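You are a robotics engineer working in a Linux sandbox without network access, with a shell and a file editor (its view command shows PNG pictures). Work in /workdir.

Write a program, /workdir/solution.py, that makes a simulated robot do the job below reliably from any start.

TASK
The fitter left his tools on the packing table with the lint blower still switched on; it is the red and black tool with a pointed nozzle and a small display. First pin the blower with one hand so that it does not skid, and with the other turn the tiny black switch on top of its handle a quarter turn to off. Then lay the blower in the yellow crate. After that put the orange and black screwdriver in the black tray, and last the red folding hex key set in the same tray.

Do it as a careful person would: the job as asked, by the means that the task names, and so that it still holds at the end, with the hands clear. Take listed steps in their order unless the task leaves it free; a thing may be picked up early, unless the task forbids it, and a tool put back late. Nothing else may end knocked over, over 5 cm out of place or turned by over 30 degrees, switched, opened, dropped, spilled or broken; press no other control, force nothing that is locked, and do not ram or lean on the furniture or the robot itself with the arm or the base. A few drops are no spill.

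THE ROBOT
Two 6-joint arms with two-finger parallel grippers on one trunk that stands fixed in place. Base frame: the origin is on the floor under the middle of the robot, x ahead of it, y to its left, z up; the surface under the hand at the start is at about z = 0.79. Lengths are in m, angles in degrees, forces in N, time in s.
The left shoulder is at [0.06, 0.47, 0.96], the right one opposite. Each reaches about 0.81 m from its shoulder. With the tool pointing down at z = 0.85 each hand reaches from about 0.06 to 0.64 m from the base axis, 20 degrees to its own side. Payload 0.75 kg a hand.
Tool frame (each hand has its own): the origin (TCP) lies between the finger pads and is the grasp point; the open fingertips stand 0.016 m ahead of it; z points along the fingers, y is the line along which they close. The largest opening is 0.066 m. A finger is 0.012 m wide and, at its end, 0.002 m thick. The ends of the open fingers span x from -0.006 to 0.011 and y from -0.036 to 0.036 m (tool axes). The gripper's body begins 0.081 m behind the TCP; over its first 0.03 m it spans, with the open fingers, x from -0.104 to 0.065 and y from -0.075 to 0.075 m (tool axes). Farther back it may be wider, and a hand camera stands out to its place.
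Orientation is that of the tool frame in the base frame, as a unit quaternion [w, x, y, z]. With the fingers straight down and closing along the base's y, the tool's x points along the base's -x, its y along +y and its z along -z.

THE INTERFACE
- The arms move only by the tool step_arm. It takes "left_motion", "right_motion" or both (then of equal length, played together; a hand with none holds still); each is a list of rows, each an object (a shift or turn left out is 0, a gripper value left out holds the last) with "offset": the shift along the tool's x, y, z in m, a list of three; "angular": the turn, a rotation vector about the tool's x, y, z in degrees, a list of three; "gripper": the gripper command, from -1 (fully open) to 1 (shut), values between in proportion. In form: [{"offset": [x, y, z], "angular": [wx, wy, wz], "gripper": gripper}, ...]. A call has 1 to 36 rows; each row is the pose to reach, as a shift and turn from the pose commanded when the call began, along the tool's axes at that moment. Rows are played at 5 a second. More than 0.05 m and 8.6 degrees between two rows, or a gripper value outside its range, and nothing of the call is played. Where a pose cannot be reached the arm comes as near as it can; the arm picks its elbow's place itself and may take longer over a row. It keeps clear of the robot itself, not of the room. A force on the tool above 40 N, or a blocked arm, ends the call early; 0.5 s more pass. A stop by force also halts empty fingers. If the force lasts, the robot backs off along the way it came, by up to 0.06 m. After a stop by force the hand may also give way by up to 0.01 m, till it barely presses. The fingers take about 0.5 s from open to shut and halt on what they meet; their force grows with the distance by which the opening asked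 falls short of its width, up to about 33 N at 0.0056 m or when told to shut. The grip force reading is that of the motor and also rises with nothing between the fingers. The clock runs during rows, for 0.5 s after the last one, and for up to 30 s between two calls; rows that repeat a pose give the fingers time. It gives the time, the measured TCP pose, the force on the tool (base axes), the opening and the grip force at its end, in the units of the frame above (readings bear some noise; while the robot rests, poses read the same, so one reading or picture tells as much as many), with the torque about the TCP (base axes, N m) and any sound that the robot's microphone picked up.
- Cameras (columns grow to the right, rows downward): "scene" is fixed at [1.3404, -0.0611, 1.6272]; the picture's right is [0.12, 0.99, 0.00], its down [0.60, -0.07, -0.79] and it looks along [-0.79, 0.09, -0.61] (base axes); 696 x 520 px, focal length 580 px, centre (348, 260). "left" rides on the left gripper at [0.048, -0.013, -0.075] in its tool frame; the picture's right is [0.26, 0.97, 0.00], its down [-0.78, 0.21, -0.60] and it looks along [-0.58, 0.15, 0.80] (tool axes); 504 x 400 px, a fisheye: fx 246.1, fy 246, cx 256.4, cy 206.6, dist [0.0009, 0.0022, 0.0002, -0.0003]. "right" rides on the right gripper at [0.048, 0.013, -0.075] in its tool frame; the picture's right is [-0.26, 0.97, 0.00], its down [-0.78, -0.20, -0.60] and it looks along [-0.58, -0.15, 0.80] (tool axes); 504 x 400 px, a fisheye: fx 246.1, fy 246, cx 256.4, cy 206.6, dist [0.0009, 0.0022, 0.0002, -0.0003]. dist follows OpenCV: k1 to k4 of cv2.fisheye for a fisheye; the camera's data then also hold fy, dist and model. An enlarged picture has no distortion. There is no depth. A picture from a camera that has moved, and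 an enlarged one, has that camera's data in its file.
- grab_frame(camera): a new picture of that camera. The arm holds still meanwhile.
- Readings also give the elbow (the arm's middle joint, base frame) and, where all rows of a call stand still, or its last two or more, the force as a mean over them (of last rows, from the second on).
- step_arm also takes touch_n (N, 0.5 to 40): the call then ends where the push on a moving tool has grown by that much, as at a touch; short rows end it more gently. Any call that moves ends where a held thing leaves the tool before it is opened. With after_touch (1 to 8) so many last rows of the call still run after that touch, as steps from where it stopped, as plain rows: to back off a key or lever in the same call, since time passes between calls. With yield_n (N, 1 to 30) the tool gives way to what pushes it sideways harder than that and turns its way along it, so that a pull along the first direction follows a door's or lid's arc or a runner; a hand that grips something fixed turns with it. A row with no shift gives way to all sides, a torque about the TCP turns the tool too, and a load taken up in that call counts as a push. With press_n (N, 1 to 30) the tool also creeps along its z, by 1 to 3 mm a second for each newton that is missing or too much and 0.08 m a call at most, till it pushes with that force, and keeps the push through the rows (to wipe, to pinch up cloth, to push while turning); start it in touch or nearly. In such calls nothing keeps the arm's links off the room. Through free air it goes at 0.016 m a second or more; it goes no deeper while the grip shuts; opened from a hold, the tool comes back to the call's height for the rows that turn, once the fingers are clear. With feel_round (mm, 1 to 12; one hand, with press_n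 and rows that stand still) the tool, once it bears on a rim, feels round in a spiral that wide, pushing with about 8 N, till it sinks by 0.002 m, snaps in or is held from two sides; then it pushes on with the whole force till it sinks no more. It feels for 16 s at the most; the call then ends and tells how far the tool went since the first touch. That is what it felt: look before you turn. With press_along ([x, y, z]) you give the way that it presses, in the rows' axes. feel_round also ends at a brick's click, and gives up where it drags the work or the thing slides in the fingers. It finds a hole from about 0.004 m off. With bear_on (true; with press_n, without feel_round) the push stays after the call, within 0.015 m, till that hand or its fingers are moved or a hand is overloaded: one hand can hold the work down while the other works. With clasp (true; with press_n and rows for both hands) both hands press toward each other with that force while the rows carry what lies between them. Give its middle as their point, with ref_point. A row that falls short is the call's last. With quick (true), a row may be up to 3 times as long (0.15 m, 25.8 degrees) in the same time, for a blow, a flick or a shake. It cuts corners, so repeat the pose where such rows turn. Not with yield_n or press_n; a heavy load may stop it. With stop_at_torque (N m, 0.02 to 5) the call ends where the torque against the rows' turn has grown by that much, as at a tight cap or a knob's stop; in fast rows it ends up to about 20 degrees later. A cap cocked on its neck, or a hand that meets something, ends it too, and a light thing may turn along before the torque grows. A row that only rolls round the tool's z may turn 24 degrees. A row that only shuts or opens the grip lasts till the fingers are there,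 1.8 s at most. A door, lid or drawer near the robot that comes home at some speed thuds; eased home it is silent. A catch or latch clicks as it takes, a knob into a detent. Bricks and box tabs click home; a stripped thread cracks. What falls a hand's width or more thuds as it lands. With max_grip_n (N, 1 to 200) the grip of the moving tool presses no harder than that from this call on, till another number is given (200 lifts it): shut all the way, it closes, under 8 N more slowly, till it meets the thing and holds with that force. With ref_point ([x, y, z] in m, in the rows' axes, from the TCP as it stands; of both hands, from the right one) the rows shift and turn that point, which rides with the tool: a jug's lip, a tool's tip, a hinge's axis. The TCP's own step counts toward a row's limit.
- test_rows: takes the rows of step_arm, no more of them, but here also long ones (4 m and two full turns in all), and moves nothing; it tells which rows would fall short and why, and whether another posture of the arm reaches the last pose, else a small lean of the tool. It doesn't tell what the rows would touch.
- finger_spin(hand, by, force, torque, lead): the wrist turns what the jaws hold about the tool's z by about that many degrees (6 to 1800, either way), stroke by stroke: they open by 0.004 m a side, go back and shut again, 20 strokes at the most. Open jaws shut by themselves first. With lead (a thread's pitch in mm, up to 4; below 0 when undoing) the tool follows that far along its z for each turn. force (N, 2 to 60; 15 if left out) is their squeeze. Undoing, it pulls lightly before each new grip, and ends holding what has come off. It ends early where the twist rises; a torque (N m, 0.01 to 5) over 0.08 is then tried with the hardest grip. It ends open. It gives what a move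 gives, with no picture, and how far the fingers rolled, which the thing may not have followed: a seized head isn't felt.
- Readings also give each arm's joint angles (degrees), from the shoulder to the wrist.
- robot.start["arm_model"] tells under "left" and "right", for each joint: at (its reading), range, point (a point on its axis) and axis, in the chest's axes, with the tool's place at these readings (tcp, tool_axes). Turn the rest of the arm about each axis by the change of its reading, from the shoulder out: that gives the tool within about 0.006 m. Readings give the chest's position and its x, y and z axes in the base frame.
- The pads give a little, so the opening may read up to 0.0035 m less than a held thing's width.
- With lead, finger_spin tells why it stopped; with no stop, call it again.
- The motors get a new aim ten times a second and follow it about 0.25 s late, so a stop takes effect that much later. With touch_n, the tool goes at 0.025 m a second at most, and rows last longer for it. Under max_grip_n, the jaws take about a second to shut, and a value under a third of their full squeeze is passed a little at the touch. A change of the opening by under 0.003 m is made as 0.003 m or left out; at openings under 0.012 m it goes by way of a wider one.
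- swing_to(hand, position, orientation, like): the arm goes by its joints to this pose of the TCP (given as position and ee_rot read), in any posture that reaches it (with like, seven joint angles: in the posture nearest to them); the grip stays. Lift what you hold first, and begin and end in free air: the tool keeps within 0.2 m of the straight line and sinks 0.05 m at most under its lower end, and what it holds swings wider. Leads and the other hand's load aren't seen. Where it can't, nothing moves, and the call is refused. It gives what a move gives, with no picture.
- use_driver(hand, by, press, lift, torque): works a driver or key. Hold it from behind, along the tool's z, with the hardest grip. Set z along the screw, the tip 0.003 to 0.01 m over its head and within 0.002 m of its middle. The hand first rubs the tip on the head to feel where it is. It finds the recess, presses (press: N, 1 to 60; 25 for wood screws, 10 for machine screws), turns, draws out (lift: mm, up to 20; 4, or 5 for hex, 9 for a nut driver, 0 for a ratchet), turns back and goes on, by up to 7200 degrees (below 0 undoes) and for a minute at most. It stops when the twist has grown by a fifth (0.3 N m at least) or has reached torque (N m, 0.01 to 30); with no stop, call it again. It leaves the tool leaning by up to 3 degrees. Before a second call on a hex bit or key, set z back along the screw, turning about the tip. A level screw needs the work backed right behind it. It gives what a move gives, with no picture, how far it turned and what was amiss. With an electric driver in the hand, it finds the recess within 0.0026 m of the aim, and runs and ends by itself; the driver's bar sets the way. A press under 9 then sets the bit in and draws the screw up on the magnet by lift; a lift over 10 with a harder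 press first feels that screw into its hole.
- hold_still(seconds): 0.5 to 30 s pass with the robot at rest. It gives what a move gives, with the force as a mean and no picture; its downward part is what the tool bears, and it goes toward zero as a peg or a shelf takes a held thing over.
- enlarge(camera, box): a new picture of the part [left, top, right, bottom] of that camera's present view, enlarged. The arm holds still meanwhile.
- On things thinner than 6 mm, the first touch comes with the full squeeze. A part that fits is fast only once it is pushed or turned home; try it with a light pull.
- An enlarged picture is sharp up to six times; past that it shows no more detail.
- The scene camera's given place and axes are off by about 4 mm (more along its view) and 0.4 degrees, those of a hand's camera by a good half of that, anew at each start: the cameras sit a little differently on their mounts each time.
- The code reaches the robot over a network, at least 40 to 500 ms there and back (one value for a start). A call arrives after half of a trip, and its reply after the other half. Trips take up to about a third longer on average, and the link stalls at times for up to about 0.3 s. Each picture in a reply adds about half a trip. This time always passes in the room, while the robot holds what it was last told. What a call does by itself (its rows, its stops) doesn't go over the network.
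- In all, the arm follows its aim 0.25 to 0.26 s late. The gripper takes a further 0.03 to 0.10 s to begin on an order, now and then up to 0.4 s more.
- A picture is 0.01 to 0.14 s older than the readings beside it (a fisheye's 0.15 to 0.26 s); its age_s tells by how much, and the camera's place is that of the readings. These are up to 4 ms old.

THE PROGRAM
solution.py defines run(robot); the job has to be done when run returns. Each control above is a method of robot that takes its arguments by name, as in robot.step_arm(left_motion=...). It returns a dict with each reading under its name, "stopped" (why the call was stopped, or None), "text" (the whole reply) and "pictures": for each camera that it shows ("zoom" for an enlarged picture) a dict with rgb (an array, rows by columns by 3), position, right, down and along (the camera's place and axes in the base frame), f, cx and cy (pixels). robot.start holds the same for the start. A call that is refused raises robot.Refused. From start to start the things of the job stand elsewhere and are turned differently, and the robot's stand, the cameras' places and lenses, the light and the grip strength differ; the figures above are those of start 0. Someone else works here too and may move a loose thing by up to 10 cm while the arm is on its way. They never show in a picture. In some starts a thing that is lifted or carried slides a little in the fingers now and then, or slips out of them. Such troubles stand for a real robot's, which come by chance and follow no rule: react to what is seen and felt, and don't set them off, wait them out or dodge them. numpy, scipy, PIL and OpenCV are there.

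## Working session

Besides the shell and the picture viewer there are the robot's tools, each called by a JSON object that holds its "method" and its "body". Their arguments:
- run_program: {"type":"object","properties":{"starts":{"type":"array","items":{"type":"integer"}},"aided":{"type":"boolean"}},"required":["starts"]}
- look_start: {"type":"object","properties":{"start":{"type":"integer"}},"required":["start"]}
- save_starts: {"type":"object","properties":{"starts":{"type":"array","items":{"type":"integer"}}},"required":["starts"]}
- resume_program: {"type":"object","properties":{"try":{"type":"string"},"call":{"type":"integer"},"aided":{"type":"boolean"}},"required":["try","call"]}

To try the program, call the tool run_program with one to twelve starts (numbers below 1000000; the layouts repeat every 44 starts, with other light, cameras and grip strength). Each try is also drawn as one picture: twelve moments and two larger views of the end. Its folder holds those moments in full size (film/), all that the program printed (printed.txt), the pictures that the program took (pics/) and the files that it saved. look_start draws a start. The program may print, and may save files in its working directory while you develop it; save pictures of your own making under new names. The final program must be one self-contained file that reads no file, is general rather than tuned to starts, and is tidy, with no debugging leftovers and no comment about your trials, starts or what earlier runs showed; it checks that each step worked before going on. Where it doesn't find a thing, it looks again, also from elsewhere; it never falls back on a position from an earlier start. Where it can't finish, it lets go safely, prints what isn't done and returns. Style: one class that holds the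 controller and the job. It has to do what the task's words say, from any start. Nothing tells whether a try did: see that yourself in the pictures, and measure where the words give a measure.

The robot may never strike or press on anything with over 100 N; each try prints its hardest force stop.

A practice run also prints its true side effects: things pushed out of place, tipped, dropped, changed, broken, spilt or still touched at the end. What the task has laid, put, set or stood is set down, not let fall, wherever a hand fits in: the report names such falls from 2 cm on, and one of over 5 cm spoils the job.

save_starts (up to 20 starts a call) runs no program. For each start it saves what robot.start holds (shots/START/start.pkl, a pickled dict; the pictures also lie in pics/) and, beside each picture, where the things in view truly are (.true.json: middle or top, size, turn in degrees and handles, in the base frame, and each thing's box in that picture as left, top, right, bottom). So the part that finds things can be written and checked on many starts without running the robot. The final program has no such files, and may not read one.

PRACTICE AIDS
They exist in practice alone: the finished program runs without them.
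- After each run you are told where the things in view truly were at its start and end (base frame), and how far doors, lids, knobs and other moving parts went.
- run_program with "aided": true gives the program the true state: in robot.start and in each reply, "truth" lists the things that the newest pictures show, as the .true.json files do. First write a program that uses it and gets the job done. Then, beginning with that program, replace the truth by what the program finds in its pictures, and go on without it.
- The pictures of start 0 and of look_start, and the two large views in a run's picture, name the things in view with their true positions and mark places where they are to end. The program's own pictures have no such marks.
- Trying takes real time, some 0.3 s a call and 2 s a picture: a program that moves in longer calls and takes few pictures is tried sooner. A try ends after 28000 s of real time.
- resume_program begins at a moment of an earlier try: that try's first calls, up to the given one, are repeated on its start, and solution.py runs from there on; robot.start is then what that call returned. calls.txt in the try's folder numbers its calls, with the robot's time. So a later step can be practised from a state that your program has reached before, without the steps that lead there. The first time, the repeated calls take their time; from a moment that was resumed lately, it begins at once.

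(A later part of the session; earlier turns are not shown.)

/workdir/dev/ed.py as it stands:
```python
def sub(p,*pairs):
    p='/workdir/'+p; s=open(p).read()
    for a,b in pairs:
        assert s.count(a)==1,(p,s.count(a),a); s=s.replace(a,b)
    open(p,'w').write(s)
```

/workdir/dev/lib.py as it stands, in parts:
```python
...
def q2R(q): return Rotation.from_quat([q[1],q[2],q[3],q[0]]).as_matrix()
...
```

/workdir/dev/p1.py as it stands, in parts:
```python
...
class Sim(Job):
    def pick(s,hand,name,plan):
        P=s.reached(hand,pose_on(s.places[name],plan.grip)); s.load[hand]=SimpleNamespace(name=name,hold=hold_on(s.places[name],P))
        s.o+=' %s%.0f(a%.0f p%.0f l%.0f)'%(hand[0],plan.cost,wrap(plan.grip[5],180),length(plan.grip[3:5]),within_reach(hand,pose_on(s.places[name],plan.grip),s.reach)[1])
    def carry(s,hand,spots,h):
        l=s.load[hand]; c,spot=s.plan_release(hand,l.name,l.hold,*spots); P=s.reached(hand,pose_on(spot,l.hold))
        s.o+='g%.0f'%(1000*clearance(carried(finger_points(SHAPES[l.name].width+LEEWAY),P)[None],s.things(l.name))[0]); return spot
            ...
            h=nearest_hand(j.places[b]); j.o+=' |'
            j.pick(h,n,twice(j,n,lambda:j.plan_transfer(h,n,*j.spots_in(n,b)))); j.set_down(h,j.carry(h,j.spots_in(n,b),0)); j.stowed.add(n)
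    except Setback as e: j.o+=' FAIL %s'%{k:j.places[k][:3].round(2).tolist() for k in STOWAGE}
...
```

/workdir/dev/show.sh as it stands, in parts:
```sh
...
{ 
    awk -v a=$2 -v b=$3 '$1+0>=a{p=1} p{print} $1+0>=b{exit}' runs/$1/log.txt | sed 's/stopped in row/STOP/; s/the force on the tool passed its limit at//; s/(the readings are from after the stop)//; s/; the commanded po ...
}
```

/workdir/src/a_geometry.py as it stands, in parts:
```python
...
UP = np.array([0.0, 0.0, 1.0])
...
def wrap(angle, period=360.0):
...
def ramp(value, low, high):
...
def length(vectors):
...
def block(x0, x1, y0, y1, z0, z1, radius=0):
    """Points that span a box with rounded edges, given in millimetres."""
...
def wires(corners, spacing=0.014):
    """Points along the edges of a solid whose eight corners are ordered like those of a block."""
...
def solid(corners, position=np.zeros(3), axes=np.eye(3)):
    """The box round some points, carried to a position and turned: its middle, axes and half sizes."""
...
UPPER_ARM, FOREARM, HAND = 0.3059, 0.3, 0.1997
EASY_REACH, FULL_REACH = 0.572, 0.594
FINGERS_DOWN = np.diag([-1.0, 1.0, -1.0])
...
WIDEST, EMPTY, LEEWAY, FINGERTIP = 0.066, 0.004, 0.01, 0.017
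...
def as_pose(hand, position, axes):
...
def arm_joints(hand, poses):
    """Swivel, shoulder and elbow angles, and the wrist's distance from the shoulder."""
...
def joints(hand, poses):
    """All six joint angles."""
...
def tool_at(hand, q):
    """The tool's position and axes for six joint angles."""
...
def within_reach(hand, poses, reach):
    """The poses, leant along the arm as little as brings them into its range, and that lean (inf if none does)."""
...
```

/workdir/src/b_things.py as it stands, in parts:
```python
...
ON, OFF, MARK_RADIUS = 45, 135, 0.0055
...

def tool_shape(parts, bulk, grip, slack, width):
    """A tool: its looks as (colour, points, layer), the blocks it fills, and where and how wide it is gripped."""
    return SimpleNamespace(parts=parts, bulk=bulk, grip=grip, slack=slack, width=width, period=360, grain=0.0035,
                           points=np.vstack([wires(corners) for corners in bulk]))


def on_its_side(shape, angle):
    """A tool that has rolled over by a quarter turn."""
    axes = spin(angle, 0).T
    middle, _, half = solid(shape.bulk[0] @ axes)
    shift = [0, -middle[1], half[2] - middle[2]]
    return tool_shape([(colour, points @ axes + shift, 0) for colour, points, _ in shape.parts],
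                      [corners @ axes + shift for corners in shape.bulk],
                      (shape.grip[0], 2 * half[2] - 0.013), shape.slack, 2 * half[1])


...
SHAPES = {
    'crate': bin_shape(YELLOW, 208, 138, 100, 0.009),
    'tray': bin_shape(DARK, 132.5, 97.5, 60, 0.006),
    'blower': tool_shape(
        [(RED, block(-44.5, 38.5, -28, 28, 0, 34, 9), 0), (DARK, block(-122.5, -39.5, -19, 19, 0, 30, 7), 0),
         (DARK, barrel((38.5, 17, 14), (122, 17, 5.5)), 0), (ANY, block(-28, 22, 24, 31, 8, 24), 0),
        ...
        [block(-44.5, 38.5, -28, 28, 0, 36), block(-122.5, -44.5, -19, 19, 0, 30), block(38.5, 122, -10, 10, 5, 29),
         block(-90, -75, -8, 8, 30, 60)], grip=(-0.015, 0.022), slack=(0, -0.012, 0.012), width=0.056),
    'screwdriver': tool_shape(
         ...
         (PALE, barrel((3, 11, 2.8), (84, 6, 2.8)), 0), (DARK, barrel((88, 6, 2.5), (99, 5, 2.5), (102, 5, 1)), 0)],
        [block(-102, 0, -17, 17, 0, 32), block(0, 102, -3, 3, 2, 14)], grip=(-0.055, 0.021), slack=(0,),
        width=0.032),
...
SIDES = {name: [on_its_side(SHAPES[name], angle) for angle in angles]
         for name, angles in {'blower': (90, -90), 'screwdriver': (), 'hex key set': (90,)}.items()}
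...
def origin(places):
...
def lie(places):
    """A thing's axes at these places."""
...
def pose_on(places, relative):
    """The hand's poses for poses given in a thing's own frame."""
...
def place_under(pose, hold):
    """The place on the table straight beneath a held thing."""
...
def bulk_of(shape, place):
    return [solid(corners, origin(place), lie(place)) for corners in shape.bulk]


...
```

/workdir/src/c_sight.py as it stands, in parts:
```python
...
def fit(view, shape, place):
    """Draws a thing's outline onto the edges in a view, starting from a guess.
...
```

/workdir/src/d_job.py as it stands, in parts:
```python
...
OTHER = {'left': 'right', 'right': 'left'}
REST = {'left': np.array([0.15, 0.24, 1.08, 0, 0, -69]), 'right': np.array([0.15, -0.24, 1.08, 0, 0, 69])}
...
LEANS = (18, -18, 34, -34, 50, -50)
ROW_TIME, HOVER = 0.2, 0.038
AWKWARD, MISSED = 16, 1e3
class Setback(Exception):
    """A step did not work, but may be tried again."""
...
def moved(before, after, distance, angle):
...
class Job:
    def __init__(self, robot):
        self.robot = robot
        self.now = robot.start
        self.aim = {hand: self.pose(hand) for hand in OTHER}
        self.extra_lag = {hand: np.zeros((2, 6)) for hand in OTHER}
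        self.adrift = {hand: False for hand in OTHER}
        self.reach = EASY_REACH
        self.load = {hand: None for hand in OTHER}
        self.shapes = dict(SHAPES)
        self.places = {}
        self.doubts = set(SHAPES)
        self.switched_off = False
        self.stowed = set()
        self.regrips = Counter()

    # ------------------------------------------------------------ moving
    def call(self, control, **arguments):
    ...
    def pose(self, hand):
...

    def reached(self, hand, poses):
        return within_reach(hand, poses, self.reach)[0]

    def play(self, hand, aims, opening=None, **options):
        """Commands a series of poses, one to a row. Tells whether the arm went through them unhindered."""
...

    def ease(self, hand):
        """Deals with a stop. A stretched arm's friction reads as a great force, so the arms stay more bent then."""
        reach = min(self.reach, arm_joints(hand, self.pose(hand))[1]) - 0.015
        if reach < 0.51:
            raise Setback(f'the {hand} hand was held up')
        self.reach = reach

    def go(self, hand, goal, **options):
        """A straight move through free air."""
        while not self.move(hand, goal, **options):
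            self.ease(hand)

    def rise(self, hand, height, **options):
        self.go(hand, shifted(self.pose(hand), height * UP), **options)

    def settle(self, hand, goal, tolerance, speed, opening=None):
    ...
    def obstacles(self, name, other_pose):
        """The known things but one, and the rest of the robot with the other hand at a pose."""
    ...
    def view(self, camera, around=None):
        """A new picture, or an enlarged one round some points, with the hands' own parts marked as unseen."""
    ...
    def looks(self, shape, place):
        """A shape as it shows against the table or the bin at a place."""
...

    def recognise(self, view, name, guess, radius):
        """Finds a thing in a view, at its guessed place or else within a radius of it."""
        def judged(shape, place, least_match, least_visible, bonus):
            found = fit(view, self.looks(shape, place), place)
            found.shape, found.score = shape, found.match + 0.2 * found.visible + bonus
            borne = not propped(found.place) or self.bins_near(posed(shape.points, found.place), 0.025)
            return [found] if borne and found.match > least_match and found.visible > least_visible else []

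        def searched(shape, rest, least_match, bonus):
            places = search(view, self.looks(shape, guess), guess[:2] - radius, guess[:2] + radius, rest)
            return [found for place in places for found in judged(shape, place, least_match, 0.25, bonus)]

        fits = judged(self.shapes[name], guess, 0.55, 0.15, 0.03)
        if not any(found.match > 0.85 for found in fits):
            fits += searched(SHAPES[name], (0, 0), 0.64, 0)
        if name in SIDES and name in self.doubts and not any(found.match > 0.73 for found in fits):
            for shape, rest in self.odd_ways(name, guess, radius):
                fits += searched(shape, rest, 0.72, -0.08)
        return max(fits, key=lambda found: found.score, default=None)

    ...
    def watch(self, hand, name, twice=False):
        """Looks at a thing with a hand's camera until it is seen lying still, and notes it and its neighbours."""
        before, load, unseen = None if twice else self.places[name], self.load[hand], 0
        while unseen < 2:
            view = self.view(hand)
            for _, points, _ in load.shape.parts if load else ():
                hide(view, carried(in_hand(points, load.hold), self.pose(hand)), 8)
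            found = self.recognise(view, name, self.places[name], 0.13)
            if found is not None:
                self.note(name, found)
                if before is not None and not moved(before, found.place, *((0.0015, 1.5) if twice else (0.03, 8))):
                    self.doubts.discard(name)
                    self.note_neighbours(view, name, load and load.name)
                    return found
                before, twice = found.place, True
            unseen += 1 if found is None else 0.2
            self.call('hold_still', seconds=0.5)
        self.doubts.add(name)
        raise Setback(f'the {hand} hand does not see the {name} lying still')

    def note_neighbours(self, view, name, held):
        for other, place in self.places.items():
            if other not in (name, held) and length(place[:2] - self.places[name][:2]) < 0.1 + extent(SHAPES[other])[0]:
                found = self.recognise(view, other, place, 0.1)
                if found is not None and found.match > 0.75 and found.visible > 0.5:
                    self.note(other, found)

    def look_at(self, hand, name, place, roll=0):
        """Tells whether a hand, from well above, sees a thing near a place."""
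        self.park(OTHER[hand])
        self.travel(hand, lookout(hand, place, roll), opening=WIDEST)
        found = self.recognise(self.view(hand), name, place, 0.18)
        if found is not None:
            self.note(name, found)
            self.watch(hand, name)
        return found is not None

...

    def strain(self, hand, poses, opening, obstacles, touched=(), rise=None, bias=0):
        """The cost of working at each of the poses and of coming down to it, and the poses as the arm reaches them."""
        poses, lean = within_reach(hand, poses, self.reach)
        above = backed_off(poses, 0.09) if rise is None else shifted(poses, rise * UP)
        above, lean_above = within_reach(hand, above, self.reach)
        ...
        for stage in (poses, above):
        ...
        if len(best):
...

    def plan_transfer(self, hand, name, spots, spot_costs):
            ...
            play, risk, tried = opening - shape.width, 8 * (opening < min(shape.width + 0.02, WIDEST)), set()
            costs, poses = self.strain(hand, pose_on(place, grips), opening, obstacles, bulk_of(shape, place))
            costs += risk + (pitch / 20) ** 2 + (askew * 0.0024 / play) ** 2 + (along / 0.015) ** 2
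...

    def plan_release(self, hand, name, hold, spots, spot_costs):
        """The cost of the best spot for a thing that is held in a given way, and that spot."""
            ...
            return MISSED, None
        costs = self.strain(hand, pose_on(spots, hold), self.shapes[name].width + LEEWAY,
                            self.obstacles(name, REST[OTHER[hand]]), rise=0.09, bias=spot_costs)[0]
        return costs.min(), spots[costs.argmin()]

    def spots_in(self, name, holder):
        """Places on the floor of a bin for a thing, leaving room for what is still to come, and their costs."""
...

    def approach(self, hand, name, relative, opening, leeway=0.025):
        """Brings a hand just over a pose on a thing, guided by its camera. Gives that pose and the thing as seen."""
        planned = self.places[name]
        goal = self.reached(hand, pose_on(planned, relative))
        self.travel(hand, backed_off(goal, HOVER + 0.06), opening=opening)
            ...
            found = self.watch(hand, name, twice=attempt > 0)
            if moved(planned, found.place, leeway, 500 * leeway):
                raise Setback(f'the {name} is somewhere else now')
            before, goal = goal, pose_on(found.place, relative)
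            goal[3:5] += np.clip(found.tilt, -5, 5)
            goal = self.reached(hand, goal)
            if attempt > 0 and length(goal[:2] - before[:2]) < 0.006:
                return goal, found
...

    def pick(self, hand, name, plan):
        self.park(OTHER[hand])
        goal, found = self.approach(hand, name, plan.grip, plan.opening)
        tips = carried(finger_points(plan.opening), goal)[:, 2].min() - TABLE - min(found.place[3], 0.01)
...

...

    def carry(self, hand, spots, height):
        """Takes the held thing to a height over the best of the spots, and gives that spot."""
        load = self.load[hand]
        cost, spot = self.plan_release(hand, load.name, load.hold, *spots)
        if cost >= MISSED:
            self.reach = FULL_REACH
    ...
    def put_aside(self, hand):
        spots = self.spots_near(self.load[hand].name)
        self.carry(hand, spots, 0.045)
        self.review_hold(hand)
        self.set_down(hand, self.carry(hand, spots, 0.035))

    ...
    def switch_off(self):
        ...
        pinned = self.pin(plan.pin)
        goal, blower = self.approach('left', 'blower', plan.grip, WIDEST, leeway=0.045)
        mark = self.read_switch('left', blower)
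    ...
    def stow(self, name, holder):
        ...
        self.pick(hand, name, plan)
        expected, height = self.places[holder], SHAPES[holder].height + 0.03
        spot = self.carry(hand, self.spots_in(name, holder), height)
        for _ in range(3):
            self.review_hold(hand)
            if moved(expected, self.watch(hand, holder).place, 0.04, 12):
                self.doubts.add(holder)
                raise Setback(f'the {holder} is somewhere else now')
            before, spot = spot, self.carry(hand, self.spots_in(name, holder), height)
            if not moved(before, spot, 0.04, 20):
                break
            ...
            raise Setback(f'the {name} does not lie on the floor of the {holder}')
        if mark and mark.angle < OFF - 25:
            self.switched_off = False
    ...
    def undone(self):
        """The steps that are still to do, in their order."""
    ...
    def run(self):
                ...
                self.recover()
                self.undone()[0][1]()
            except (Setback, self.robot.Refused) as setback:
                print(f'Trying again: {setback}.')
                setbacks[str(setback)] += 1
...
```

View /workdir/dev/m.png

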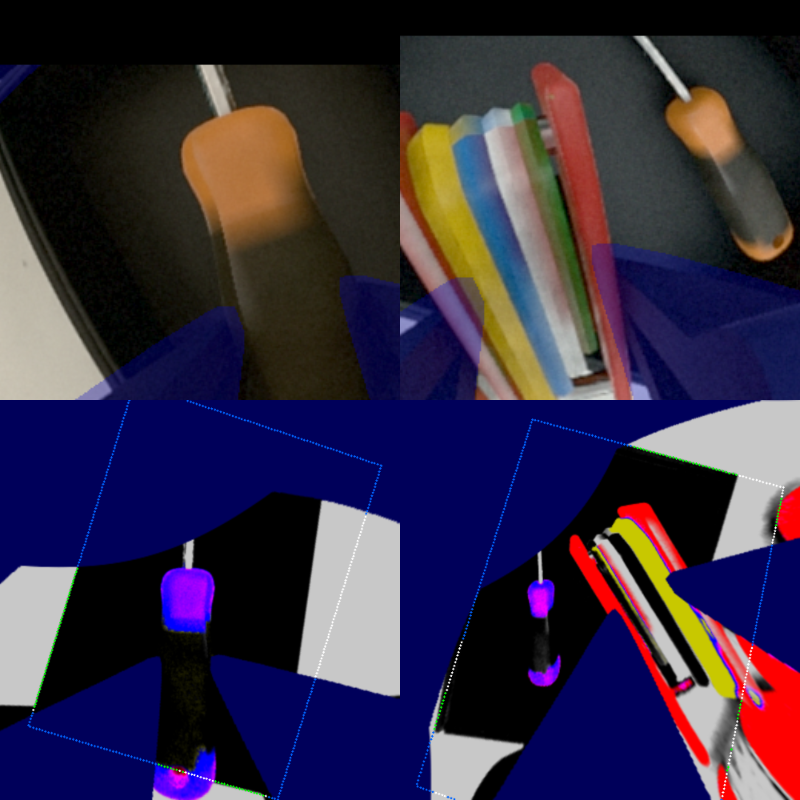

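```bash
cd /workdir/dev && python - <<'E'
from ed import sub
p='/workdir/src/d_job.py'; s=open(p).read()
a=s.index('    def ease('); b=s.index('    def go(self')
s=s[:a]+'''    def ease(self, hand):
        """Deals with a stop. A stretched arm's friction reads as a great force while shoulder and elbow turn
        against each other, so it is lifted by the one, then bent by the other, and stays more bent afterwards."""
        angles = joints(hand, self.pose(hand))
        bend = max(BENT_ELBOW - angles[2], 4)
        if self.reach == SHORT_REACH and angles[2] > BENT_ELBOW - 6 or angles[2] > BENT_ELBOW + 6:
            raise Setback(f'the {hand} hand was held up')
        self.reach = SHORT_REACH
        lifted = angles + (bend / 2 + 4) * np.array([0, -1, -0.1, 0, 1.1, 0])
        bent = lifted + np.array([0, 2, bend + 1, 0, -bend - 3, 0])
        series = np.vstack([np.linspace(angles, lifted, 9)[1:], np.linspace(lifted, bent, 9)])
        if not self.play(hand, [as_pose(hand, *tool_at(hand, q)) for q in series]):
            raise Setback(f'the {hand} hand was held up')

'''+s[b:]
open(p,'w').write(s)
sub('src/a_geometry.py',("EASY_REACH, FULL_REACH = 0.572, 0.594","SHORT_REACH, EASY_REACH, FULL_REACH, BENT_ELBOW = 0.535, 0.572, 0.594, 58"))
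sub('src/d_job.py',
("        self.regrips = Counter()\n","        self.regrips, self.surprises = Counter(), Counter()\n"),
('''    def recognise(self, view, name, guess, radius):''','''    def recognise(self, view, name, guess, radius, thorough=False):'''),
("        if name in SIDES and name in self.doubts and not any(","        if thorough and name in SIDES and not any("),
('''        before, load, unseen = None if twice else self.places[name], self.load[hand], 0
        while unseen < 2:
''','''        before, load, unseen = None if twice else self.places[name], self.load[hand], 0
        for _ in range(12):
'''),
("found = self.recognise(view, name, self.places[name], 0.13)","found = self.recognise(view, name, self.places[name], 0.13, thorough=name in self.doubts)"),
('''                before, twice = found.place, True
            unseen += 1 if found is None else 0.2
            self.call('hold_still', seconds=0.5)
''','''                before, twice = found.place, True
                self.call('hold_still', seconds=0.5)
            elif unseen < 2:
                unseen += 1
                self.rise(hand, 0.04, speed=0.1)
            else:
                break
'''),
('''                found = self.recognise(view, other, place, 0.1)
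''','''                in_sight = fit(view, self.looks(self.shapes[other], place), place).visible > 0.2
                found = self.recognise(view, other, place, 0.1) if in_sight else None
'''),
("self.recognise(self.view(hand), name, place, 0.18)","self.recognise(self.view(hand), name, place, 0.18, thorough=True)"),
('''    def approach(self, hand, name, relative, opening, leeway=0.025):''','''    def expect(self, name, planned, leeway):
        """Calls for a new plan if a thing is not where it was planned for. Each time, more is put down to the eyes."""
        leeway += 0.012 * self.surprises[name]
        if moved(planned, self.places[name], leeway, 500 * leeway):
            self.surprises[name] += 1
            raise Setback(f'the {name} is somewhere else now')

    def approach(self, hand, name, relative, opening, leeway=0.03):'''),
('''            if moved(planned, found.place, leeway, 500 * leeway):
                raise Setback(f'the {name} is somewhere else now')
''','''            self.expect(name, planned, leeway)
'''),
("leeway=0.045)","leeway=0.06)"),
('''    def carry(self, hand, spots, height):
        """Takes the held thing to a height over the best of the spots, and gives that spot."""
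        load = self.load[hand]
        cost, spot = self.plan_release(hand, load.name, load.hold, *spots)
''','''    def carry(self, hand, spots, costs, height):
        """Takes the held thing to a height over the best of the spots, and gives that spot."""
        load = self.load[hand]
        here = place_under(self.pose(hand), load.hold)
        detours = 4 * ramp(length(spots[:, :2] - here[:2]) + np.abs(wrap(spots[:, 2] - here[2])) / 600, 0.02, 0.08)
        cost, spot = self.plan_release(hand, load.name, load.hold, spots, costs + detours)
'''),
("self.carry(hand, spots, 0.045)","self.carry(hand, *spots, 0.045)"),
("self.carry(hand, spots, 0.035)","self.carry(hand, *spots, 0.035)"),
('''        expected, height = self.places[holder], SHAPES[holder].height + 0.03
        spot = self.carry(hand, self.spots_in(name, holder), height)
''','''        expected = self.places[holder]
        spot = self.carry(hand, *self.spots_in(name, holder), OVER_THE_RIM)
'''),
('''            if moved(expected, self.watch(hand, holder).place, 0.04, 12):
                self.doubts.add(holder)
                raise Setback(f'the {holder} is somewhere else now')
            before, spot = spot, self.carry(hand, self.spots_in(name, holder), height)
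''','''            self.watch(hand, holder)
            before, spot = spot, self.carry(hand, *self.spots_in(name, holder), OVER_THE_RIM)
'''),
("        expected = self.places[holder]\n",""),
("ROW_TIME, HOVER = 0.2, 0.038","ROW_TIME, HOVER, OVER_THE_RIM = 0.2, 0.038, 0.13"),
("mark.angle < OFF - 25:","mark.angle < OFF - 45:"),
('''                self.undone()[0][1]()
''','''                self.undone()[0][1]()
                self.reach = EASY_REACH
'''))
sub('dev/p1.py',("def carry(s,hand,spots,h):","def carry(s,hand,sp,co,h):\n        spots=sp,co"),("j.carry(h,j.spots_in(n,b),0)","j.carry(h,*j.spots_in(n,b),0)"))
E
grep -n "def set_down" -A12 ../src/d_job.py; cd ..; ./build.sh
```

```text
575:    def set_down(self, hand, spot):
576-        """Lowers the held thing onto a spot, lets go, and looks how it has come to lie."""
577-        name, goal = self.load[hand].name, pose_on(spot, self.load[hand].hold)
578-        self.go(hand, shifted(goal, 0.022 * UP), speed=0.07)
579-        self.move(hand, shifted(goal, -0.004 * UP), speed=0.03, free=False)
580-        if self.pose(hand)[2] > goal[2] + 0.018:
581-            raise Setback(f'the {name} did not come down')
582-        self.load[hand], self.places[name] = None, spot
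583-        self.set_fingers(hand, self.opening(hand) + LEEWAY)
584-        self.rise(hand, 0.11, speed=0.08)
585-        self.set_fingers(hand, WIDEST)
586-        return self.watch(hand, name)
587-
1356 solution.py
```

{"method": "run_program", "body": {"starts": [21,22,24,29,30,31,32,33,34,35,36,37], "aided": true}}

```text
start 21: the program ran to its end; ended at 282 s after 136 calls; force stops 0; side effects: none; picture: runs/014_start21/film.png
truly, at the start (base frame, m): lint blower middle [0.411, 0.003, 0.807], turned -120.0 degrees; lint blower switch middle [0.452, 0.075, 0.835], turned to 90.0 degrees (shut 0.0, open 90.0); steamed yarn crate top [0.512, 0.429, 0.794], turned 132.0 degrees; cross screwdriver middle [0.316, -0.269, 0.805], turned 101.0 degrees; condensate tray top [0.608, -0.477, 0.794], turned 12.0 degrees; hex key set middle [0.522, -0.188, 0.804], turned 4.0 degrees; condensate tray middle [0.608, -0.477, 0.82], turned 12.0 degrees
truly, at the end (base frame, m): lint blower middle [0.539, 0.424, 0.811], turned -48.0 degrees; lint blower switch middle [0.484, 0.485, 0.839], turned to 0.0 degrees (shut 0.0, open 90.0); steamed yarn crate top [0.512, 0.429, 0.794], turned 132.0 degrees; cross screwdriver middle [0.618, -0.516, 0.809], turned -4.0 degrees; condensate tray top [0.609, -0.477, 0.794], turned 12.0 degrees; hex key set middle [0.637, -0.457, 0.808], turned -19.0 degrees
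truly, parts that move: lint blower switch turns from 0 (shut) to 90 (open) degrees: 90 at the start, -0 to 90 on the way, 0 at the end
Done.
t282

start 22: the program ran to its end; ended at 332 s after 179 calls; force stops 0; side effects: none; picture: runs/014_start22/film.png
truly, at the start (base frame, m): lint blower middle [0.463, -0.068, 0.807], turned -108.0 degrees; lint blower switch middle [0.488, 0.011, 0.835], turned to 90.0 degrees (shut 0.0, open 90.0); steamed yarn crate top [0.473, 0.389, 0.794], turned -74.0 degrees; cross screwdriver middle [0.343, -0.418, 0.805], turned -95.0 degrees; condensate tray top [0.537, -0.523, 0.794], turned -73.0 degrees; hex key set middle [0.63, -0.172, 0.804], turned -153.0 degrees
truly, at the end (base frame, m): lint blower middle [0.493, 0.373, 0.811], turned -74.0 degrees; lint blower switch middle [0.47, 0.452, 0.839], turned to 0.0 degrees (shut 0.0, open 90.0); steamed yarn crate top [0.473, 0.389, 0.794], turned -74.0 degrees; cross screwdriver middle [0.503, -0.532, 0.809], turned 122.0 degrees; condensate tray top [0.537, -0.523, 0.794], turned -73.0 degrees; hex key set middle [0.559, -0.476, 0.808], turned 124.0 degrees; steamed yarn crate middle [0.473, 0.389, 0.84], turned -74.0 degrees
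truly, parts that move: lint blower switch turns from 0 (shut) to 90 (open) degrees: 90 at the start, -0 to 90 on the way, 0 at the end
Trying again: the blower is somewhere else now.
Trying again: the hex key set slipped out of the right hand.
Done.
t332

start 24: the program ran to its end; ended at 271 s after 152 calls; force stops 2, the hardest at 40 N; side effects: none; picture: runs/014_start24/film.png
truly, at the start (base frame, m): lint blower middle [0.564, 0.063, 0.807], turned -78.0 degrees; lint blower switch middle [0.547, 0.144, 0.835], turned to 90.0 degrees (shut 0.0, open 90.0); steamed yarn crate top [0.465, 0.44, 0.794], turned 15.0 degrees; cross screwdriver middle [0.394, -0.156, 0.805], turned 10.0 degrees; condensate tray top [0.474, -0.389, 0.794], turned -80.0 degrees; hex key set middle [0.603, -0.127, 0.804], turned 176.0 degrees; condensate tray middle [0.474, -0.389, 0.82], turned -80.0 degrees
truly, at the end (base frame, m): lint blower middle [0.451, 0.426, 0.811], turned 16.0 degrees; lint blower switch middle [0.371, 0.403, 0.839], turned to 0.0 degrees (shut 0.0, open 90.0); steamed yarn crate top [0.465, 0.44, 0.794], turned 15.0 degrees; cross screwdriver middle [0.51, -0.381, 0.809], turned 83.0 degrees; condensate tray top [0.475, -0.389, 0.794], turned -80.0 degrees; hex key set middle [0.454, -0.357, 0.808], turned 85.0 degrees; condensate tray middle [0.475, -0.389, 0.82], turned -80.0 degrees
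truly, parts that move: lint blower switch turns from 0 (shut) to 90 (open) degrees: 90 at the start, -0 to 90 on the way, 0 at the end
Trying again: the left hand was held up.
Done.
t271

start 29: the program ran to its end; ended at 277 s after 131 calls; force stops 0; side effects: none; picture: runs/014_start29/film.png
truly, at the start (base frame, m): lint blower middle [0.429, -0.009, 0.807], turned -100.0 degrees; lint blower switch middle [0.442, 0.072, 0.835], turned to 90.0 degrees (shut 0.0, open 90.0); steamed yarn crate top [0.454, 0.38, 0.794], turned -170.0 degrees; cross screwdriver middle [0.312, -0.404, 0.805], turned -98.0 degrees; condensate tray top [0.511, -0.507, 0.794], turned 65.0 degrees; hex key set middle [0.579, -0.222, 0.804], turned -92.0 degrees; steamed yarn crate middle [0.454, 0.38, 0.84], turned -170.0 degrees
truly, at the end (base frame, m): lint blower middle [0.476, 0.392, 0.811], turned 9.0 degrees; lint blower switch middle [0.394, 0.38, 0.839], turned to 0.0 degrees (shut 0.0, open 90.0); steamed yarn crate top [0.454, 0.38, 0.794], turned -170.0 degrees; cross screwdriver middle [0.475, -0.499, 0.809], turned 81.0 degrees; condensate tray top [0.512, -0.507, 0.794], turned 65.0 degrees; hex key set middle [0.544, -0.482, 0.808], turned 80.0 degrees; steamed yarn crate middle [0.454, 0.38, 0.84], turned -170.0 degrees
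truly, parts that move: lint blower switch turns from 0 (shut) to 90 (open) degrees: 90 at the start, -0 to 90 on the way, 0 at the end
Done.
t276

start 30: the program ran to its end; ended at 288 s after 155 calls; force stops 0; side effects: none; picture: runs/014_start30/film.png
truly, at the start (base frame, m): lint blower middle [0.336, -0.105, 0.807], turned -130.0 degrees; lint blower switch middle [0.389, -0.041, 0.835], turned to 90.0 degrees (shut 0.0, open 90.0); steamed yarn crate top [0.554, 0.325, 0.794], turned 78.0 degrees; cross screwdriver middle [0.314, -0.365, 0.805], turned -115.0 degrees; condensate tray top [0.624, -0.578, 0.794], turned -15.0 degrees; hex key set middle [0.625, -0.32, 0.804], turned -38.0 degrees
truly, at the end (base frame, m): lint blower middle [0.542, 0.309, 0.811], turned -102.0 degrees; lint blower switch middle [0.559, 0.39, 0.839], turned to 0.0 degrees (shut 0.0, open 90.0); steamed yarn crate top [0.554, 0.325, 0.794], turned 77.0 degrees; cross screwdriver middle [0.618, -0.611, 0.809], turned -30.0 degrees; condensate tray top [0.625, -0.578, 0.794], turned -15.0 degrees; hex key set middle [0.675, -0.576, 0.808], turned -15.0 degrees
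truly, parts that move: lint blower switch turns from 0 (shut) to 90 (open) degrees: 90 at the start, -0 to 90 on the way, 0 at the end
Trying again: the hex key set is somewhere else now.
Done.
t288

start 31: the program ran to its end; ended at 233 s after 130 calls; force stops 0; side effects: none; picture: runs/014_start31/film.png
truly, at the start (base frame, m): lint blower middle [0.4, 0.011, 0.807], turned -108.0 degrees; lint blower switch middle [0.425, 0.09, 0.835], turned to 90.0 degrees (shut 0.0, open 90.0); steamed yarn crate top [0.583, 0.4, 0.794], turned 79.0 degrees; cross screwdriver middle [0.362, -0.214, 0.805], turned 14.0 degrees; condensate tray top [0.566, -0.499, 0.794], turned -106.0 degrees; hex key set middle [0.563, -0.168, 0.804], turned 179.0 degrees
truly, at the end (base frame, m): lint blower middle [0.565, 0.383, 0.811], turned 80.0 degrees; lint blower switch middle [0.551, 0.302, 0.839], turned to 0.0 degrees (shut 0.0, open 90.0); steamed yarn crate top [0.583, 0.4, 0.794], turned 80.0 degrees; cross screwdriver middle [0.602, -0.506, 0.809], turned 57.0 degrees; condensate tray top [0.568, -0.499, 0.794], turned -106.0 degrees; hex key set middle [0.559, -0.462, 0.808], turned 59.0 degrees
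truly, parts that move: lint blower switch turns from 0 (shut) to 90 (open) degrees: 90 at the start, -0 to 90 on the way, 0 at the end
Done.
t233

start 32: the program ran to its end; ended at 267 s after 145 calls; force stops 0; side effects: none; picture: runs/014_start32/film.png
truly, at the start (base frame, m): lint blower middle [0.367, 0.049, 0.807], turned -104.0 degrees; lint blower switch middle [0.387, 0.129, 0.835], turned to 90.0 degrees (shut 0.0, open 90.0); steamed yarn crate top [0.525, 0.441, 0.794], turned 115.0 degrees; cross screwdriver middle [0.357, -0.228, 0.805], turned -77.0 degrees; condensate tray top [0.569, -0.447, 0.794], turned -55.0 degrees; hex key set middle [0.694, -0.17, 0.804], turned 42.0 degrees
truly, at the end (base frame, m): lint blower middle [0.547, 0.428, 0.811], turned -65.0 degrees; lint blower switch middle [0.513, 0.503, 0.839], turned to 0.0 degrees (shut 0.0, open 90.0); steamed yarn crate top [0.525, 0.441, 0.794], turned 115.0 degrees; cross screwdriver middle [0.542, -0.462, 0.809], turned -70.0 degrees; condensate tray top [0.569, -0.447, 0.794], turned -55.0 degrees; hex key set middle [0.613, -0.476, 0.808], turned -56.0 degrees
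truly, parts that move: lint blower switch turns from 0 (shut) to 90 (open) degrees: 90 at the start, -0 to 90 on the way, 0 at the end
Done.
t267

start 33: the program ran to its end; ended at 360 s after 163 calls; force stops 1, the hardest at 40 N; side effects: none; picture: runs/014_start33/film.png
truly, at the start (base frame, m): lint blower middle [0.509, -0.039, 0.807], turned -49.0 degrees; lint blower switch middle [0.454, 0.023, 0.835], turned to 90.0 degrees (shut 0.0, open 90.0); steamed yarn crate top [0.441, 0.343, 0.794], turned 158.0 degrees; cross screwdriver middle [0.323, -0.23, 0.805], turned -65.0 degrees; condensate tray top [0.644, -0.481, 0.794], turned -2.0 degrees; hex key set middle [0.484, -0.236, 0.804], turned 72.0 degrees; steamed yarn crate middle [0.441, 0.343, 0.84], turned 158.0 degrees
truly, at the end (base frame, m): lint blower middle [0.475, 0.365, 0.811], turned -7.0 degrees; lint blower switch middle [0.393, 0.374, 0.839], turned to 0.0 degrees (shut 0.0, open 90.0); steamed yarn crate top [0.441, 0.343, 0.794], turned 158.0 degrees; cross screwdriver middle [0.643, -0.523, 0.809], turned -20.0 degrees; condensate tray top [0.645, -0.481, 0.794], turned -2.0 degrees; hex key set middle [0.686, -0.468, 0.808], turned 12.0 degrees; steamed yarn crate middle [0.441, 0.343, 0.84], turned 158.0 degrees
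truly, parts that move: lint blower switch turns from 0 (shut) to 90 (open) degrees: 90 at the start, -0 to 90 on the way, 0 at the end
Trying again: the blower is somewhere else now.
Done.
t360

start 34: the program ran to its end; ended at 225 s after 138 calls; force stops 0; side effects: none; picture: runs/014_start34/film.png
truly, at the start (base frame, m): lint blower middle [0.415, 0.051, 0.807], turned -143.0 degrees; lint blower switch middle [0.481, 0.101, 0.835], turned to 90.0 degrees (shut 0.0, open 90.0); steamed yarn crate top [0.557, 0.462, 0.794], turned 95.0 degrees; cross screwdriver middle [0.321, -0.17, 0.805], turned 71.0 degrees; condensate tray top [0.628, -0.459, 0.794], turned 33.0 degrees; hex key set middle [0.545, -0.193, 0.804], turned -160.0 degrees; condensate tray middle [0.628, -0.459, 0.82], turned 33.0 degrees
truly, at the end (base frame, m): lint blower middle [0.569, 0.445, 0.811], turned -85.0 degrees; lint blower switch middle [0.562, 0.527, 0.839], turned to 0.0 degrees (shut 0.0, open 90.0); steamed yarn crate top [0.557, 0.462, 0.794], turned 95.0 degrees; cross screwdriver middle [0.612, -0.428, 0.809], turned 47.0 degrees; condensate tray top [0.63, -0.459, 0.794], turned 33.0 degrees; hex key set middle [0.683, -0.443, 0.808], turned -146.0 degrees
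truly, parts that move: lint blower switch turns from 0 (shut) to 90 (open) degrees: 90 at the start, -0 to 90 on the way, 0 at the end
Trying again: the screwdriver is somewhere else now.
Done.
t225

start 35: the program ran to its end; ended at 370 s after 205 calls; force stops 3, the hardest at 40 N; side effects: none; picture: runs/014_start35/film.png
truly, at the start (base frame, m): lint blower middle [0.464, 0.004, 0.807], turned -105.0 degrees; lint blower switch middle [0.484, 0.083, 0.835], turned to 90.0 degrees (shut 0.0, open 90.0); steamed yarn crate top [0.564, 0.441, 0.794], turned 153.0 degrees; cross screwdriver middle [0.404, -0.296, 0.805], turned 95.0 degrees; condensate tray top [0.633, -0.421, 0.794], turned -48.0 degrees; hex key set middle [0.5, -0.191, 0.804], turned 41.0 degrees; condensate tray middle [0.633, -0.421, 0.82], turned -48.0 degrees
truly, at the end (base frame, m): lint blower middle [0.591, 0.448, 0.811], turned -27.0 degrees; lint blower switch middle [0.518, 0.485, 0.839], turned to 0.0 degrees (shut 0.0, open 90.0); steamed yarn crate top [0.564, 0.441, 0.794], turned 153.0 degrees; cross screwdriver middle [0.619, -0.44, 0.809], turned -65.0 degrees; condensate tray top [0.635, -0.42, 0.794], turned -48.0 degrees; hex key set middle [0.697, -0.425, 0.808], turned -45.0 degrees
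truly, parts that move: lint blower switch turns from 0 (shut) to 90 (open) degrees: 90 at the start, -0 to 90 on the way, 0 at the end
Trying again: the left hand was held up.
Trying again: the hex key set does not lie on the floor of the tray.
Done.
t370

start 36: the program ran to its end; ended at 312 s after 168 calls; force stops 3, the hardest at 40 N; side effects: none; picture: runs/014_start36/film.png
truly, at the start (base frame, m): lint blower middle [0.429, -0.048, 0.807], turned -87.0 degrees; lint blower switch middle [0.424, 0.034, 0.835], turned to 90.0 degrees (shut 0.0, open 90.0); steamed yarn crate top [0.469, 0.428, 0.794], turned -4.0 degrees; cross screwdriver middle [0.365, -0.3, 0.805], turned -91.0 degrees; condensate tray top [0.578, -0.445, 0.794], turned 46.0 degrees; hex key set middle [0.567, -0.161, 0.804], turned 34.0 degrees; condensate tray middle [0.578, -0.445, 0.82], turned 46.0 degrees
truly, at the end (base frame, m): lint blower middle [0.493, 0.452, 0.811], turned -4.0 degrees; lint blower switch middle [0.41, 0.457, 0.839], turned to 0.0 degrees (shut 0.0, open 90.0); steamed yarn crate top [0.469, 0.428, 0.794], turned -4.0 degrees; cross screwdriver middle [0.55, -0.424, 0.809], turned -151.0 degrees; condensate tray top [0.579, -0.445, 0.794], turned 46.0 degrees; hex key set middle [0.575, -0.487, 0.808], turned 31.0 degrees; steamed yarn crate middle [0.469, 0.428, 0.84], turned -4.0 degrees
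truly, parts that move: lint blower switch turns from 0 (shut) to 90 (open) degrees: 90 at the start, -0 to 90 on the way, 0 at the end
Trying again: the left hand was held up.
Trying again: the hex key set slipped out of the right hand.
Done.
t312

start 37: the program ran to its end; ended at 231 s after 130 calls; force stops 0; side effects: none; picture: runs/014_start37/film.png
truly, at the start (base frame, m): lint blower middle [0.414, -0.015, 0.807], turned -58.0 degrees; lint blower switch middle [0.37, 0.055, 0.835], turned to 90.0 degrees (shut 0.0, open 90.0); steamed yarn crate top [0.484, 0.457, 0.794], turned 109.0 degrees; cross screwdriver middle [0.295, -0.43, 0.805], turned -81.0 degrees; condensate tray top [0.583, -0.435, 0.794], turned -27.0 degrees; hex key set middle [0.62, -0.208, 0.804], turned 104.0 degrees; condensate tray middle [0.583, -0.435, 0.82], turned -27.0 degrees; wax ring middle [0.612, -0.03, 0.798], turned -90.0 degrees
truly, at the end (base frame, m): lint blower middle [0.517, 0.445, 0.811], turned -56.0 degrees; lint blower switch middle [0.471, 0.514, 0.839], turned to 0.0 degrees (shut 0.0, open 90.0); steamed yarn crate top [0.484, 0.457, 0.794], turned 109.0 degrees; cross screwdriver middle [0.599, -0.405, 0.809], turned -12.0 degrees; condensate tray top [0.583, -0.435, 0.794], turned -27.0 degrees; hex key set middle [0.615, -0.471, 0.808], turned -27.0 degrees
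truly, parts that move: lint blower switch turns from 0 (shut) to 90 (open) degrees: 90 at the start, -0 to 90 on the way, 0 at the end
Done.
t231
```

```bash
cd /workdir; for s in 24 35 36 33; do echo == $s; grep -A2 "STOP the force" runs/014_start$s/log.txt | sed 's/stops so far.*N//; s/the force on the tool passed its limit at//' | cut -c1-140; done; grep -B16 -A3 "does not lie" runs/014_start35/log.txt | sed 's/stops so far.*N//' | cut -c1-140; cd dev;  python - <<'E'
from lib import *
for d in ('014_start24','014_start35','014_start36'):
    for e in pickle.load(open(f'../runs/{d}/log.pkl','rb')):
        if e['control']=='step_arm' and '40 N' in str(e['now']['stopped']):
            h='left' if 'left_motion' in e['kw'] else 'right'; n=e['now']; P=as_pose(h,n[h+'_position'],q2R(n[h+'_ee_rot']))
            print(e['n'],e['where'][-22:],str(n['stopped'])[:20],'span %.3f'%arm_joints(h,P)[1],joints(h,P).round(0)[:5],np.round(n[h+'_force']))
E
```

```text
== 24
61 t107.2 stow/pick/rise/go/move L 8 [555 96 812][-15 -8 -80] F[9 -7 0] Tz-0.07 w56.5/33 STOP  40   err[-3.8 3.2 -44.9]
62 t108.9 stow/pick/rise/go/new/ease L 17 [538 108 815][-12 -3 -81] F[-11 8 -2] Tz-0.04 w56.3/32 STOP  40  
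!! the left hand was held up
63 t112.4 recover/put_aside/carry/travel/move L 13 [430 84 856][-17 -5 -75] F[-1 2 1] Tz-0.04 w56.0/32   err[-3.4 -2.6 -1.2]
== 35
67 t113.7 stow/pick/rise/go/move L 8 [471 28 815][-9 -5 -110] F[8 -9 -0] Tz-0.02 w57.0/21 STOP  40   err[-4.1 3.0 -43.4]
68 t115.2 stow/pick/rise/go/new/ease L 17 [458 42 816][-5 -1 -110] F[-7 7 -1] Tz-0.03 w56.7/20 STOP  40  
!! the left hand was held up
69 t116.5 recover/put_aside/carry/travel/move L 12 [460 40 817][-8 -4 -109] F[-20 21 -3] Tz0.00 w56.4/20 STOP  40   err[33.0 -27.4 -41.7]
70 t120.5 recover/put_aside/carry/travel/new/ease L 17 [437 64 828][-8 -3 -109] F[9 -8 -2] Tz-0.05 w56.4/21  
   ease 0.535
== 36
64 t111.0 stow/carry/travel/move L 25 [428 -10 845][-15 -1 -86] F[-15 17 -4] Tz-0.06 w55.7/32 STOP  40   err[-33.3 -457.6 -98.4]
65 t112.6 stow/carry/travel/new/ease L 17 [420 -1 846][-12 2 -86] F[-7 6 -2] Tz-0.04 w55.7/33 STOP  40  
!! the left hand was held up
66 t114.1 recover/put_aside/carry/travel/move L 10 [420 -2 846][-14 0 -86] F[-17 20 -4] Tz0.08 w55.7/33 STOP  40   err[7.7 -9.3 -13.0]
67 t118.3 recover/put_aside/carry/travel/new/ease L 17 [400 24 857][-13 1 -85] F[8 -9 -1] Tz-0.05 w55.7/33  
   ease 0.535
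== 33
73 t150.9 stow/arrange/put_aside/carry/travel/move R 14 [530 -107 856][-3 -14 135] F[1 1 1] Tz-0.11 w57.4/21 STOP  40   err[197.0 -78.4 -5.6
74 t155.2 stow/arrange/put_aside/carry/travel/new/ease R 17 [500 -132 876][-2 -15 136] F[1 2 2] Tz-0.06 w57.4/21  
   ease 0.535
   recognise #150 tray None
151 t264.4 stow/watch/rise/go/move R 6 [656 -478 981][5 -20 21] F[9 -1 -8] Tz-0.01 w36.0/21   err[-1.3 -0.2 0.1]
   recognise #152 tray [638.1 -414.8 125.9 0.1] tilt[5.2 0.3] m1.00 v0.26 err[4.1 6.2 -6.1]
   recognise #152 screwdriver [623.4 -430.3 288.4 10.1] tilt[3.9 1.1] m0.91 v0.52 err[5.4 10.7 -7.6]
153 t266.6 stow/carry/travel/move R 6 [669 -468 945][4 -19 21] F[7 -1 6] Tz0.07 w36.0/21   err[0.5 -2.0 -2.2]
154 t269.4 stow/set_down/go/move R 11 [670 -466 840][5 -13 21] F[-25 -0 1] Tz0.05 w36.0/21   err[1.6 0.2 1.0]
155 t271.8 stow/set_down/move R 9 [673 -465 827][5 -14 21] F[-14 1 11] Tz-0.02 w35.7/21   err[4.1 0.9 13.4]
156 t272.9 stow/set_down/set_fingers R 2 [670 -465 815][5 -13 21] F[7 0 6] Tz0.09 w45.6/0  
157 t275.7 stow/set_down/rise/go/move R 11 [668 -465 923][5 -18 21] F[-2 0 -9] Tz-0.05 w45.6/0   err[-1.2 0.1 -2.3]
158 t276.9 stow/set_down/set_fingers R 2 [668 -465 924][5 -18 21] F[12 -0 -4] Tz0.04 w65.7/0  
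   recognise #159 hex key set [655.6 -460.9 20.5 26.9]p6 tilt[0.5 -1.3] m0.90 v0.93 err[-16.4 5.1 -6.5]
   recognise #159 tray [642.0 -407.4 123.5 1.3] tilt[2.8 1.2] m0.99 v0.40 err[8.0 13.6 -8.5]
   recognise #159 screwdriver [621.4 -429.2 287.3 10.3] tilt[2.7 1.3] m0.74 v0.77 err[3.4 11.8 -8.7]
   recognise #160 tray [641.8 -407.4 123.5 1.3] tilt[2.8 1.2] m0.99 v0.40 err[7.8 13.6 -8.5]
   recognise #160 screwdriver [621.4 -428.9 287.3 10.6] tilt[2.6 1.4] m0.74 v0.77 err[3.4 12.1 -8.7]
   recognise #160 hex key set [659.4 -460.2 20.4 25.6]p6 tilt[0.6 -0.1] m0.90 v0.94 err[-12.6 5.8 -6.6]
!! the hex key set does not lie on the floor of the tray
   plan_transfer right hex key set 18.6 [20 0 22][0 -22 0]
   plan_transfer left hex key set 1000.0 
   plan_transfer right hex key set 8.9 [20 0 22][0 -30 0]
61 stow/pick/rise/go/move stopped in row 6 (le span 0.570 [-34. -24.  40.  -9.  60.] [ 9. -7.  0.]
62 /pick/rise/go/new/ease stopped in row 6 (le span 0.570 [-34. -25.  40.  -9.  66.] [-11.   8.  -2.]
67 stow/pick/rise/go/move stopped in row 6 (le span 0.570 [-46. -25.  39.  -3.  65.] [ 8. -9. -0.]
68 /pick/rise/go/new/ease stopped in row 5 (le span 0.571 [-46. -25.  39.  -3.  71.] [-7.  7. -1.]
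69 side/carry/travel/move stopped in row 4 (le span 0.561 [-46. -27.  44.  -3.  65.] [-20.  21.  -3.]
64 stow/carry/travel/move stopped in row 3 (le span 0.569 [-49. -28.  40. -10.  66.] [-15.  17.  -4.]
65 /carry/travel/new/ease stopped in row 5 (le span 0.570 [-49. -28.  40. -10.  70.] [-7.  6. -2.]
66 side/carry/travel/move stopped in row 3 (le span 0.562 [-50. -30.  44. -10.  66.] [-17.  20.  -4.]
```

```bash
cd /workdir/dev && python - <<'E'
from ed import sub
sub('src/b_things.py',
('''def tool_shape(parts, bulk, grip, slack, width):
    """A tool: its looks as (colour, points, layer), the blocks it fills, and where and how wide it is gripped."""
    return SimpleNamespace(parts=parts, bulk=bulk, grip=grip, slack=slack, width=width, period=360, grain=0.0035,
                           points=np.vstack([wires(corners) for corners in bulk]))
''','''def tool_shape(parts, bulk, grip, slack, width, reach=FULL_REACH):
    """A tool: its looks as (colour, points, layer), the blocks it fills, where and how wide it is gripped, and how
    far an arm may stretch with its weight."""
    return SimpleNamespace(parts=parts, bulk=bulk, grip=grip, slack=slack, width=width, reach=reach, period=360,
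                           grain=0.0035, points=np.vstack([wires(corners) for corners in bulk]))
'''),
("shape.slack, 2 * half[1])","shape.slack, 2 * half[1], shape.reach)"),
("slack=(0, -0.012, 0.012), width=0.056)","slack=(0, -0.012, 0.012), width=0.056,\n        reach=0.545)"),
("block(0, 102, -3, 3, 2, 14)","block(0, 102, -7, 7, 0, 14)"),
('''    return [solid(corners, origin(place), lie(place)) for corners in shape.bulk]
''','''    """The boxes that a thing fills, drawn out downward so that nothing seems to fit under it."""
    return [solid(np.vstack([corners, corners - 0.03 * UP]), origin(place), lie(place)) for corners in shape.bulk]
'''))
sub('src/d_job.py',
('''    def reached(self, hand, poses):
        return within_reach(hand, poses, self.reach)[0]
''','''    def reached(self, hand, poses, limit=FULL_REACH):
        load = self.load[hand]
        return within_reach(hand, poses, min(self.reach, load.shape.reach if load else limit))[0]
'''),
('''        lifted = angles + (bend / 2 + 4) * np.array([0, -1, -0.1, 0, 1.1, 0])
        bent = lifted + np.array([0, 2, bend + 1, 0, -bend - 3, 0])
        series = np.vstack([np.linspace(angles, lifted, 9)[1:], np.linspace(lifted, bent, 9)])
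''','''        braced = angles + np.array([0, -2, -2, 0, 0, 0])
        lifted = braced + (bend / 2 + 4) * np.array([0, -1, 0, 0, 1, 0])
        bent = lifted + np.array([0, 2, bend + 2, 0, -bend, 0])
        series = np.vstack([np.linspace(braced, lifted, 9), np.linspace(lifted, bent, 9)])
'''),
("opening, obstacles, touched=(), rise=None, bias=0):","opening, obstacles, touched=(), rise=None, bias=0, limit=FULL_REACH):"),
("poses, lean = within_reach(hand, poses, self.reach)","poses, lean = within_reach(hand, poses, min(self.reach, limit))"),
("opening, obstacles, bulk_of(shape, place))","opening, obstacles, bulk_of(shape, place),\n                                       limit=shape.reach)"),
('''        costs = self.strain(hand, pose_on(spots, hold), self.shapes[name].width + LEEWAY,
                            self.obstacles(name, REST[OTHER[hand]]), rise=0.09, bias=spot_costs)[0]
''','''        shape, obstacles = self.shapes[name], self.obstacles(name, REST[OTHER[hand]])
        costs = self.strain(hand, pose_on(spots, hold), shape.width + LEEWAY, obstacles, rise=0.09, bias=spot_costs,
                            limit=shape.reach)[0]
'''),
("opening, leeway=0.03):","opening, leeway=0.03, limit=FULL_REACH):"),
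("goal = self.reached(hand, pose_on(planned, relative))","goal = self.reached(hand, pose_on(planned, relative), limit)"),
("            goal = self.reached(hand, goal)\n","            goal = self.reached(hand, goal, limit)\n"),
("self.approach(hand, name, plan.grip, plan.opening)","self.approach(hand, name, plan.grip, plan.opening, limit=self.shapes[name].reach)"))
s=open('p1.py').read().replace("P=s.reached(hand,pose_on(s.places[name],plan.grip)); s.load[hand]=SimpleNamespace(name=name,","P=s.reached(hand,pose_on(s.places[name],plan.grip),SHAPES[name].reach); s.load[hand]=SimpleNamespace(name=name,shape=SHAPES[name],").replace("plan.grip),s.reach)[1]","plan.grip),min(s.reach,SHAPES[name].reach))[1]");open('p1.py','w').write(s)
E
(python p1.py 0 22 > p1a.txt & python p1.py 22 44 > p1b.txt; wait); cat p1a.txt p1b.txt | sed 's/g[0-9]*//g' | cut -d'|' -f1,2 | paste - - | column -t -s$'\t'; grep -h "FAIL\|FULL" p1[ab].txt
```

```text
bash: column: command not found
```

```bash
cd /workdir/dev && for seed in 1 2; do (python p1.py 0 22 $seed > p1c.txt & python p1.py 22 44 $seed > p1d.txt; wait); grep -h "FAIL\|FULL" p1[cd].txt | sed 's/g[0-9]*//g'; done
```

```text
24  FULL FAIL {'blower': [0.65, 0.08, -78.0], 'screwdriver': [0.39, -0.16, 10.0], 'hex key set': [0.6, -0.13, 176.0]} 0s
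39  r2(a0 p0 l0) sw5 | l0(a0 p8 l0) | r8(a0 p8 l0) | FULL r46(a24 p30 l26) r5(a0 p8 l0) 7s
 0  sw5 | l0(a0 p0 l0) | r7(a0 p8 l0) | FULL l37(a-24 p45 l11) r2(a0 p8 l0) 5s
 5  sw1 | l0(a0 p0 l0) | r10(a0 p0 l0) | FULL r16(a-12 p45 l3) r6(a0 p15 l0) 6s
33  FULL sw54 | FULL FAIL {'blower': [0.6, -0.04, -49.0], 'screwdriver': [0.32, -0.23, -65.0], 'hex key set': [0.48, -0.24, 72.0]} 1s
```

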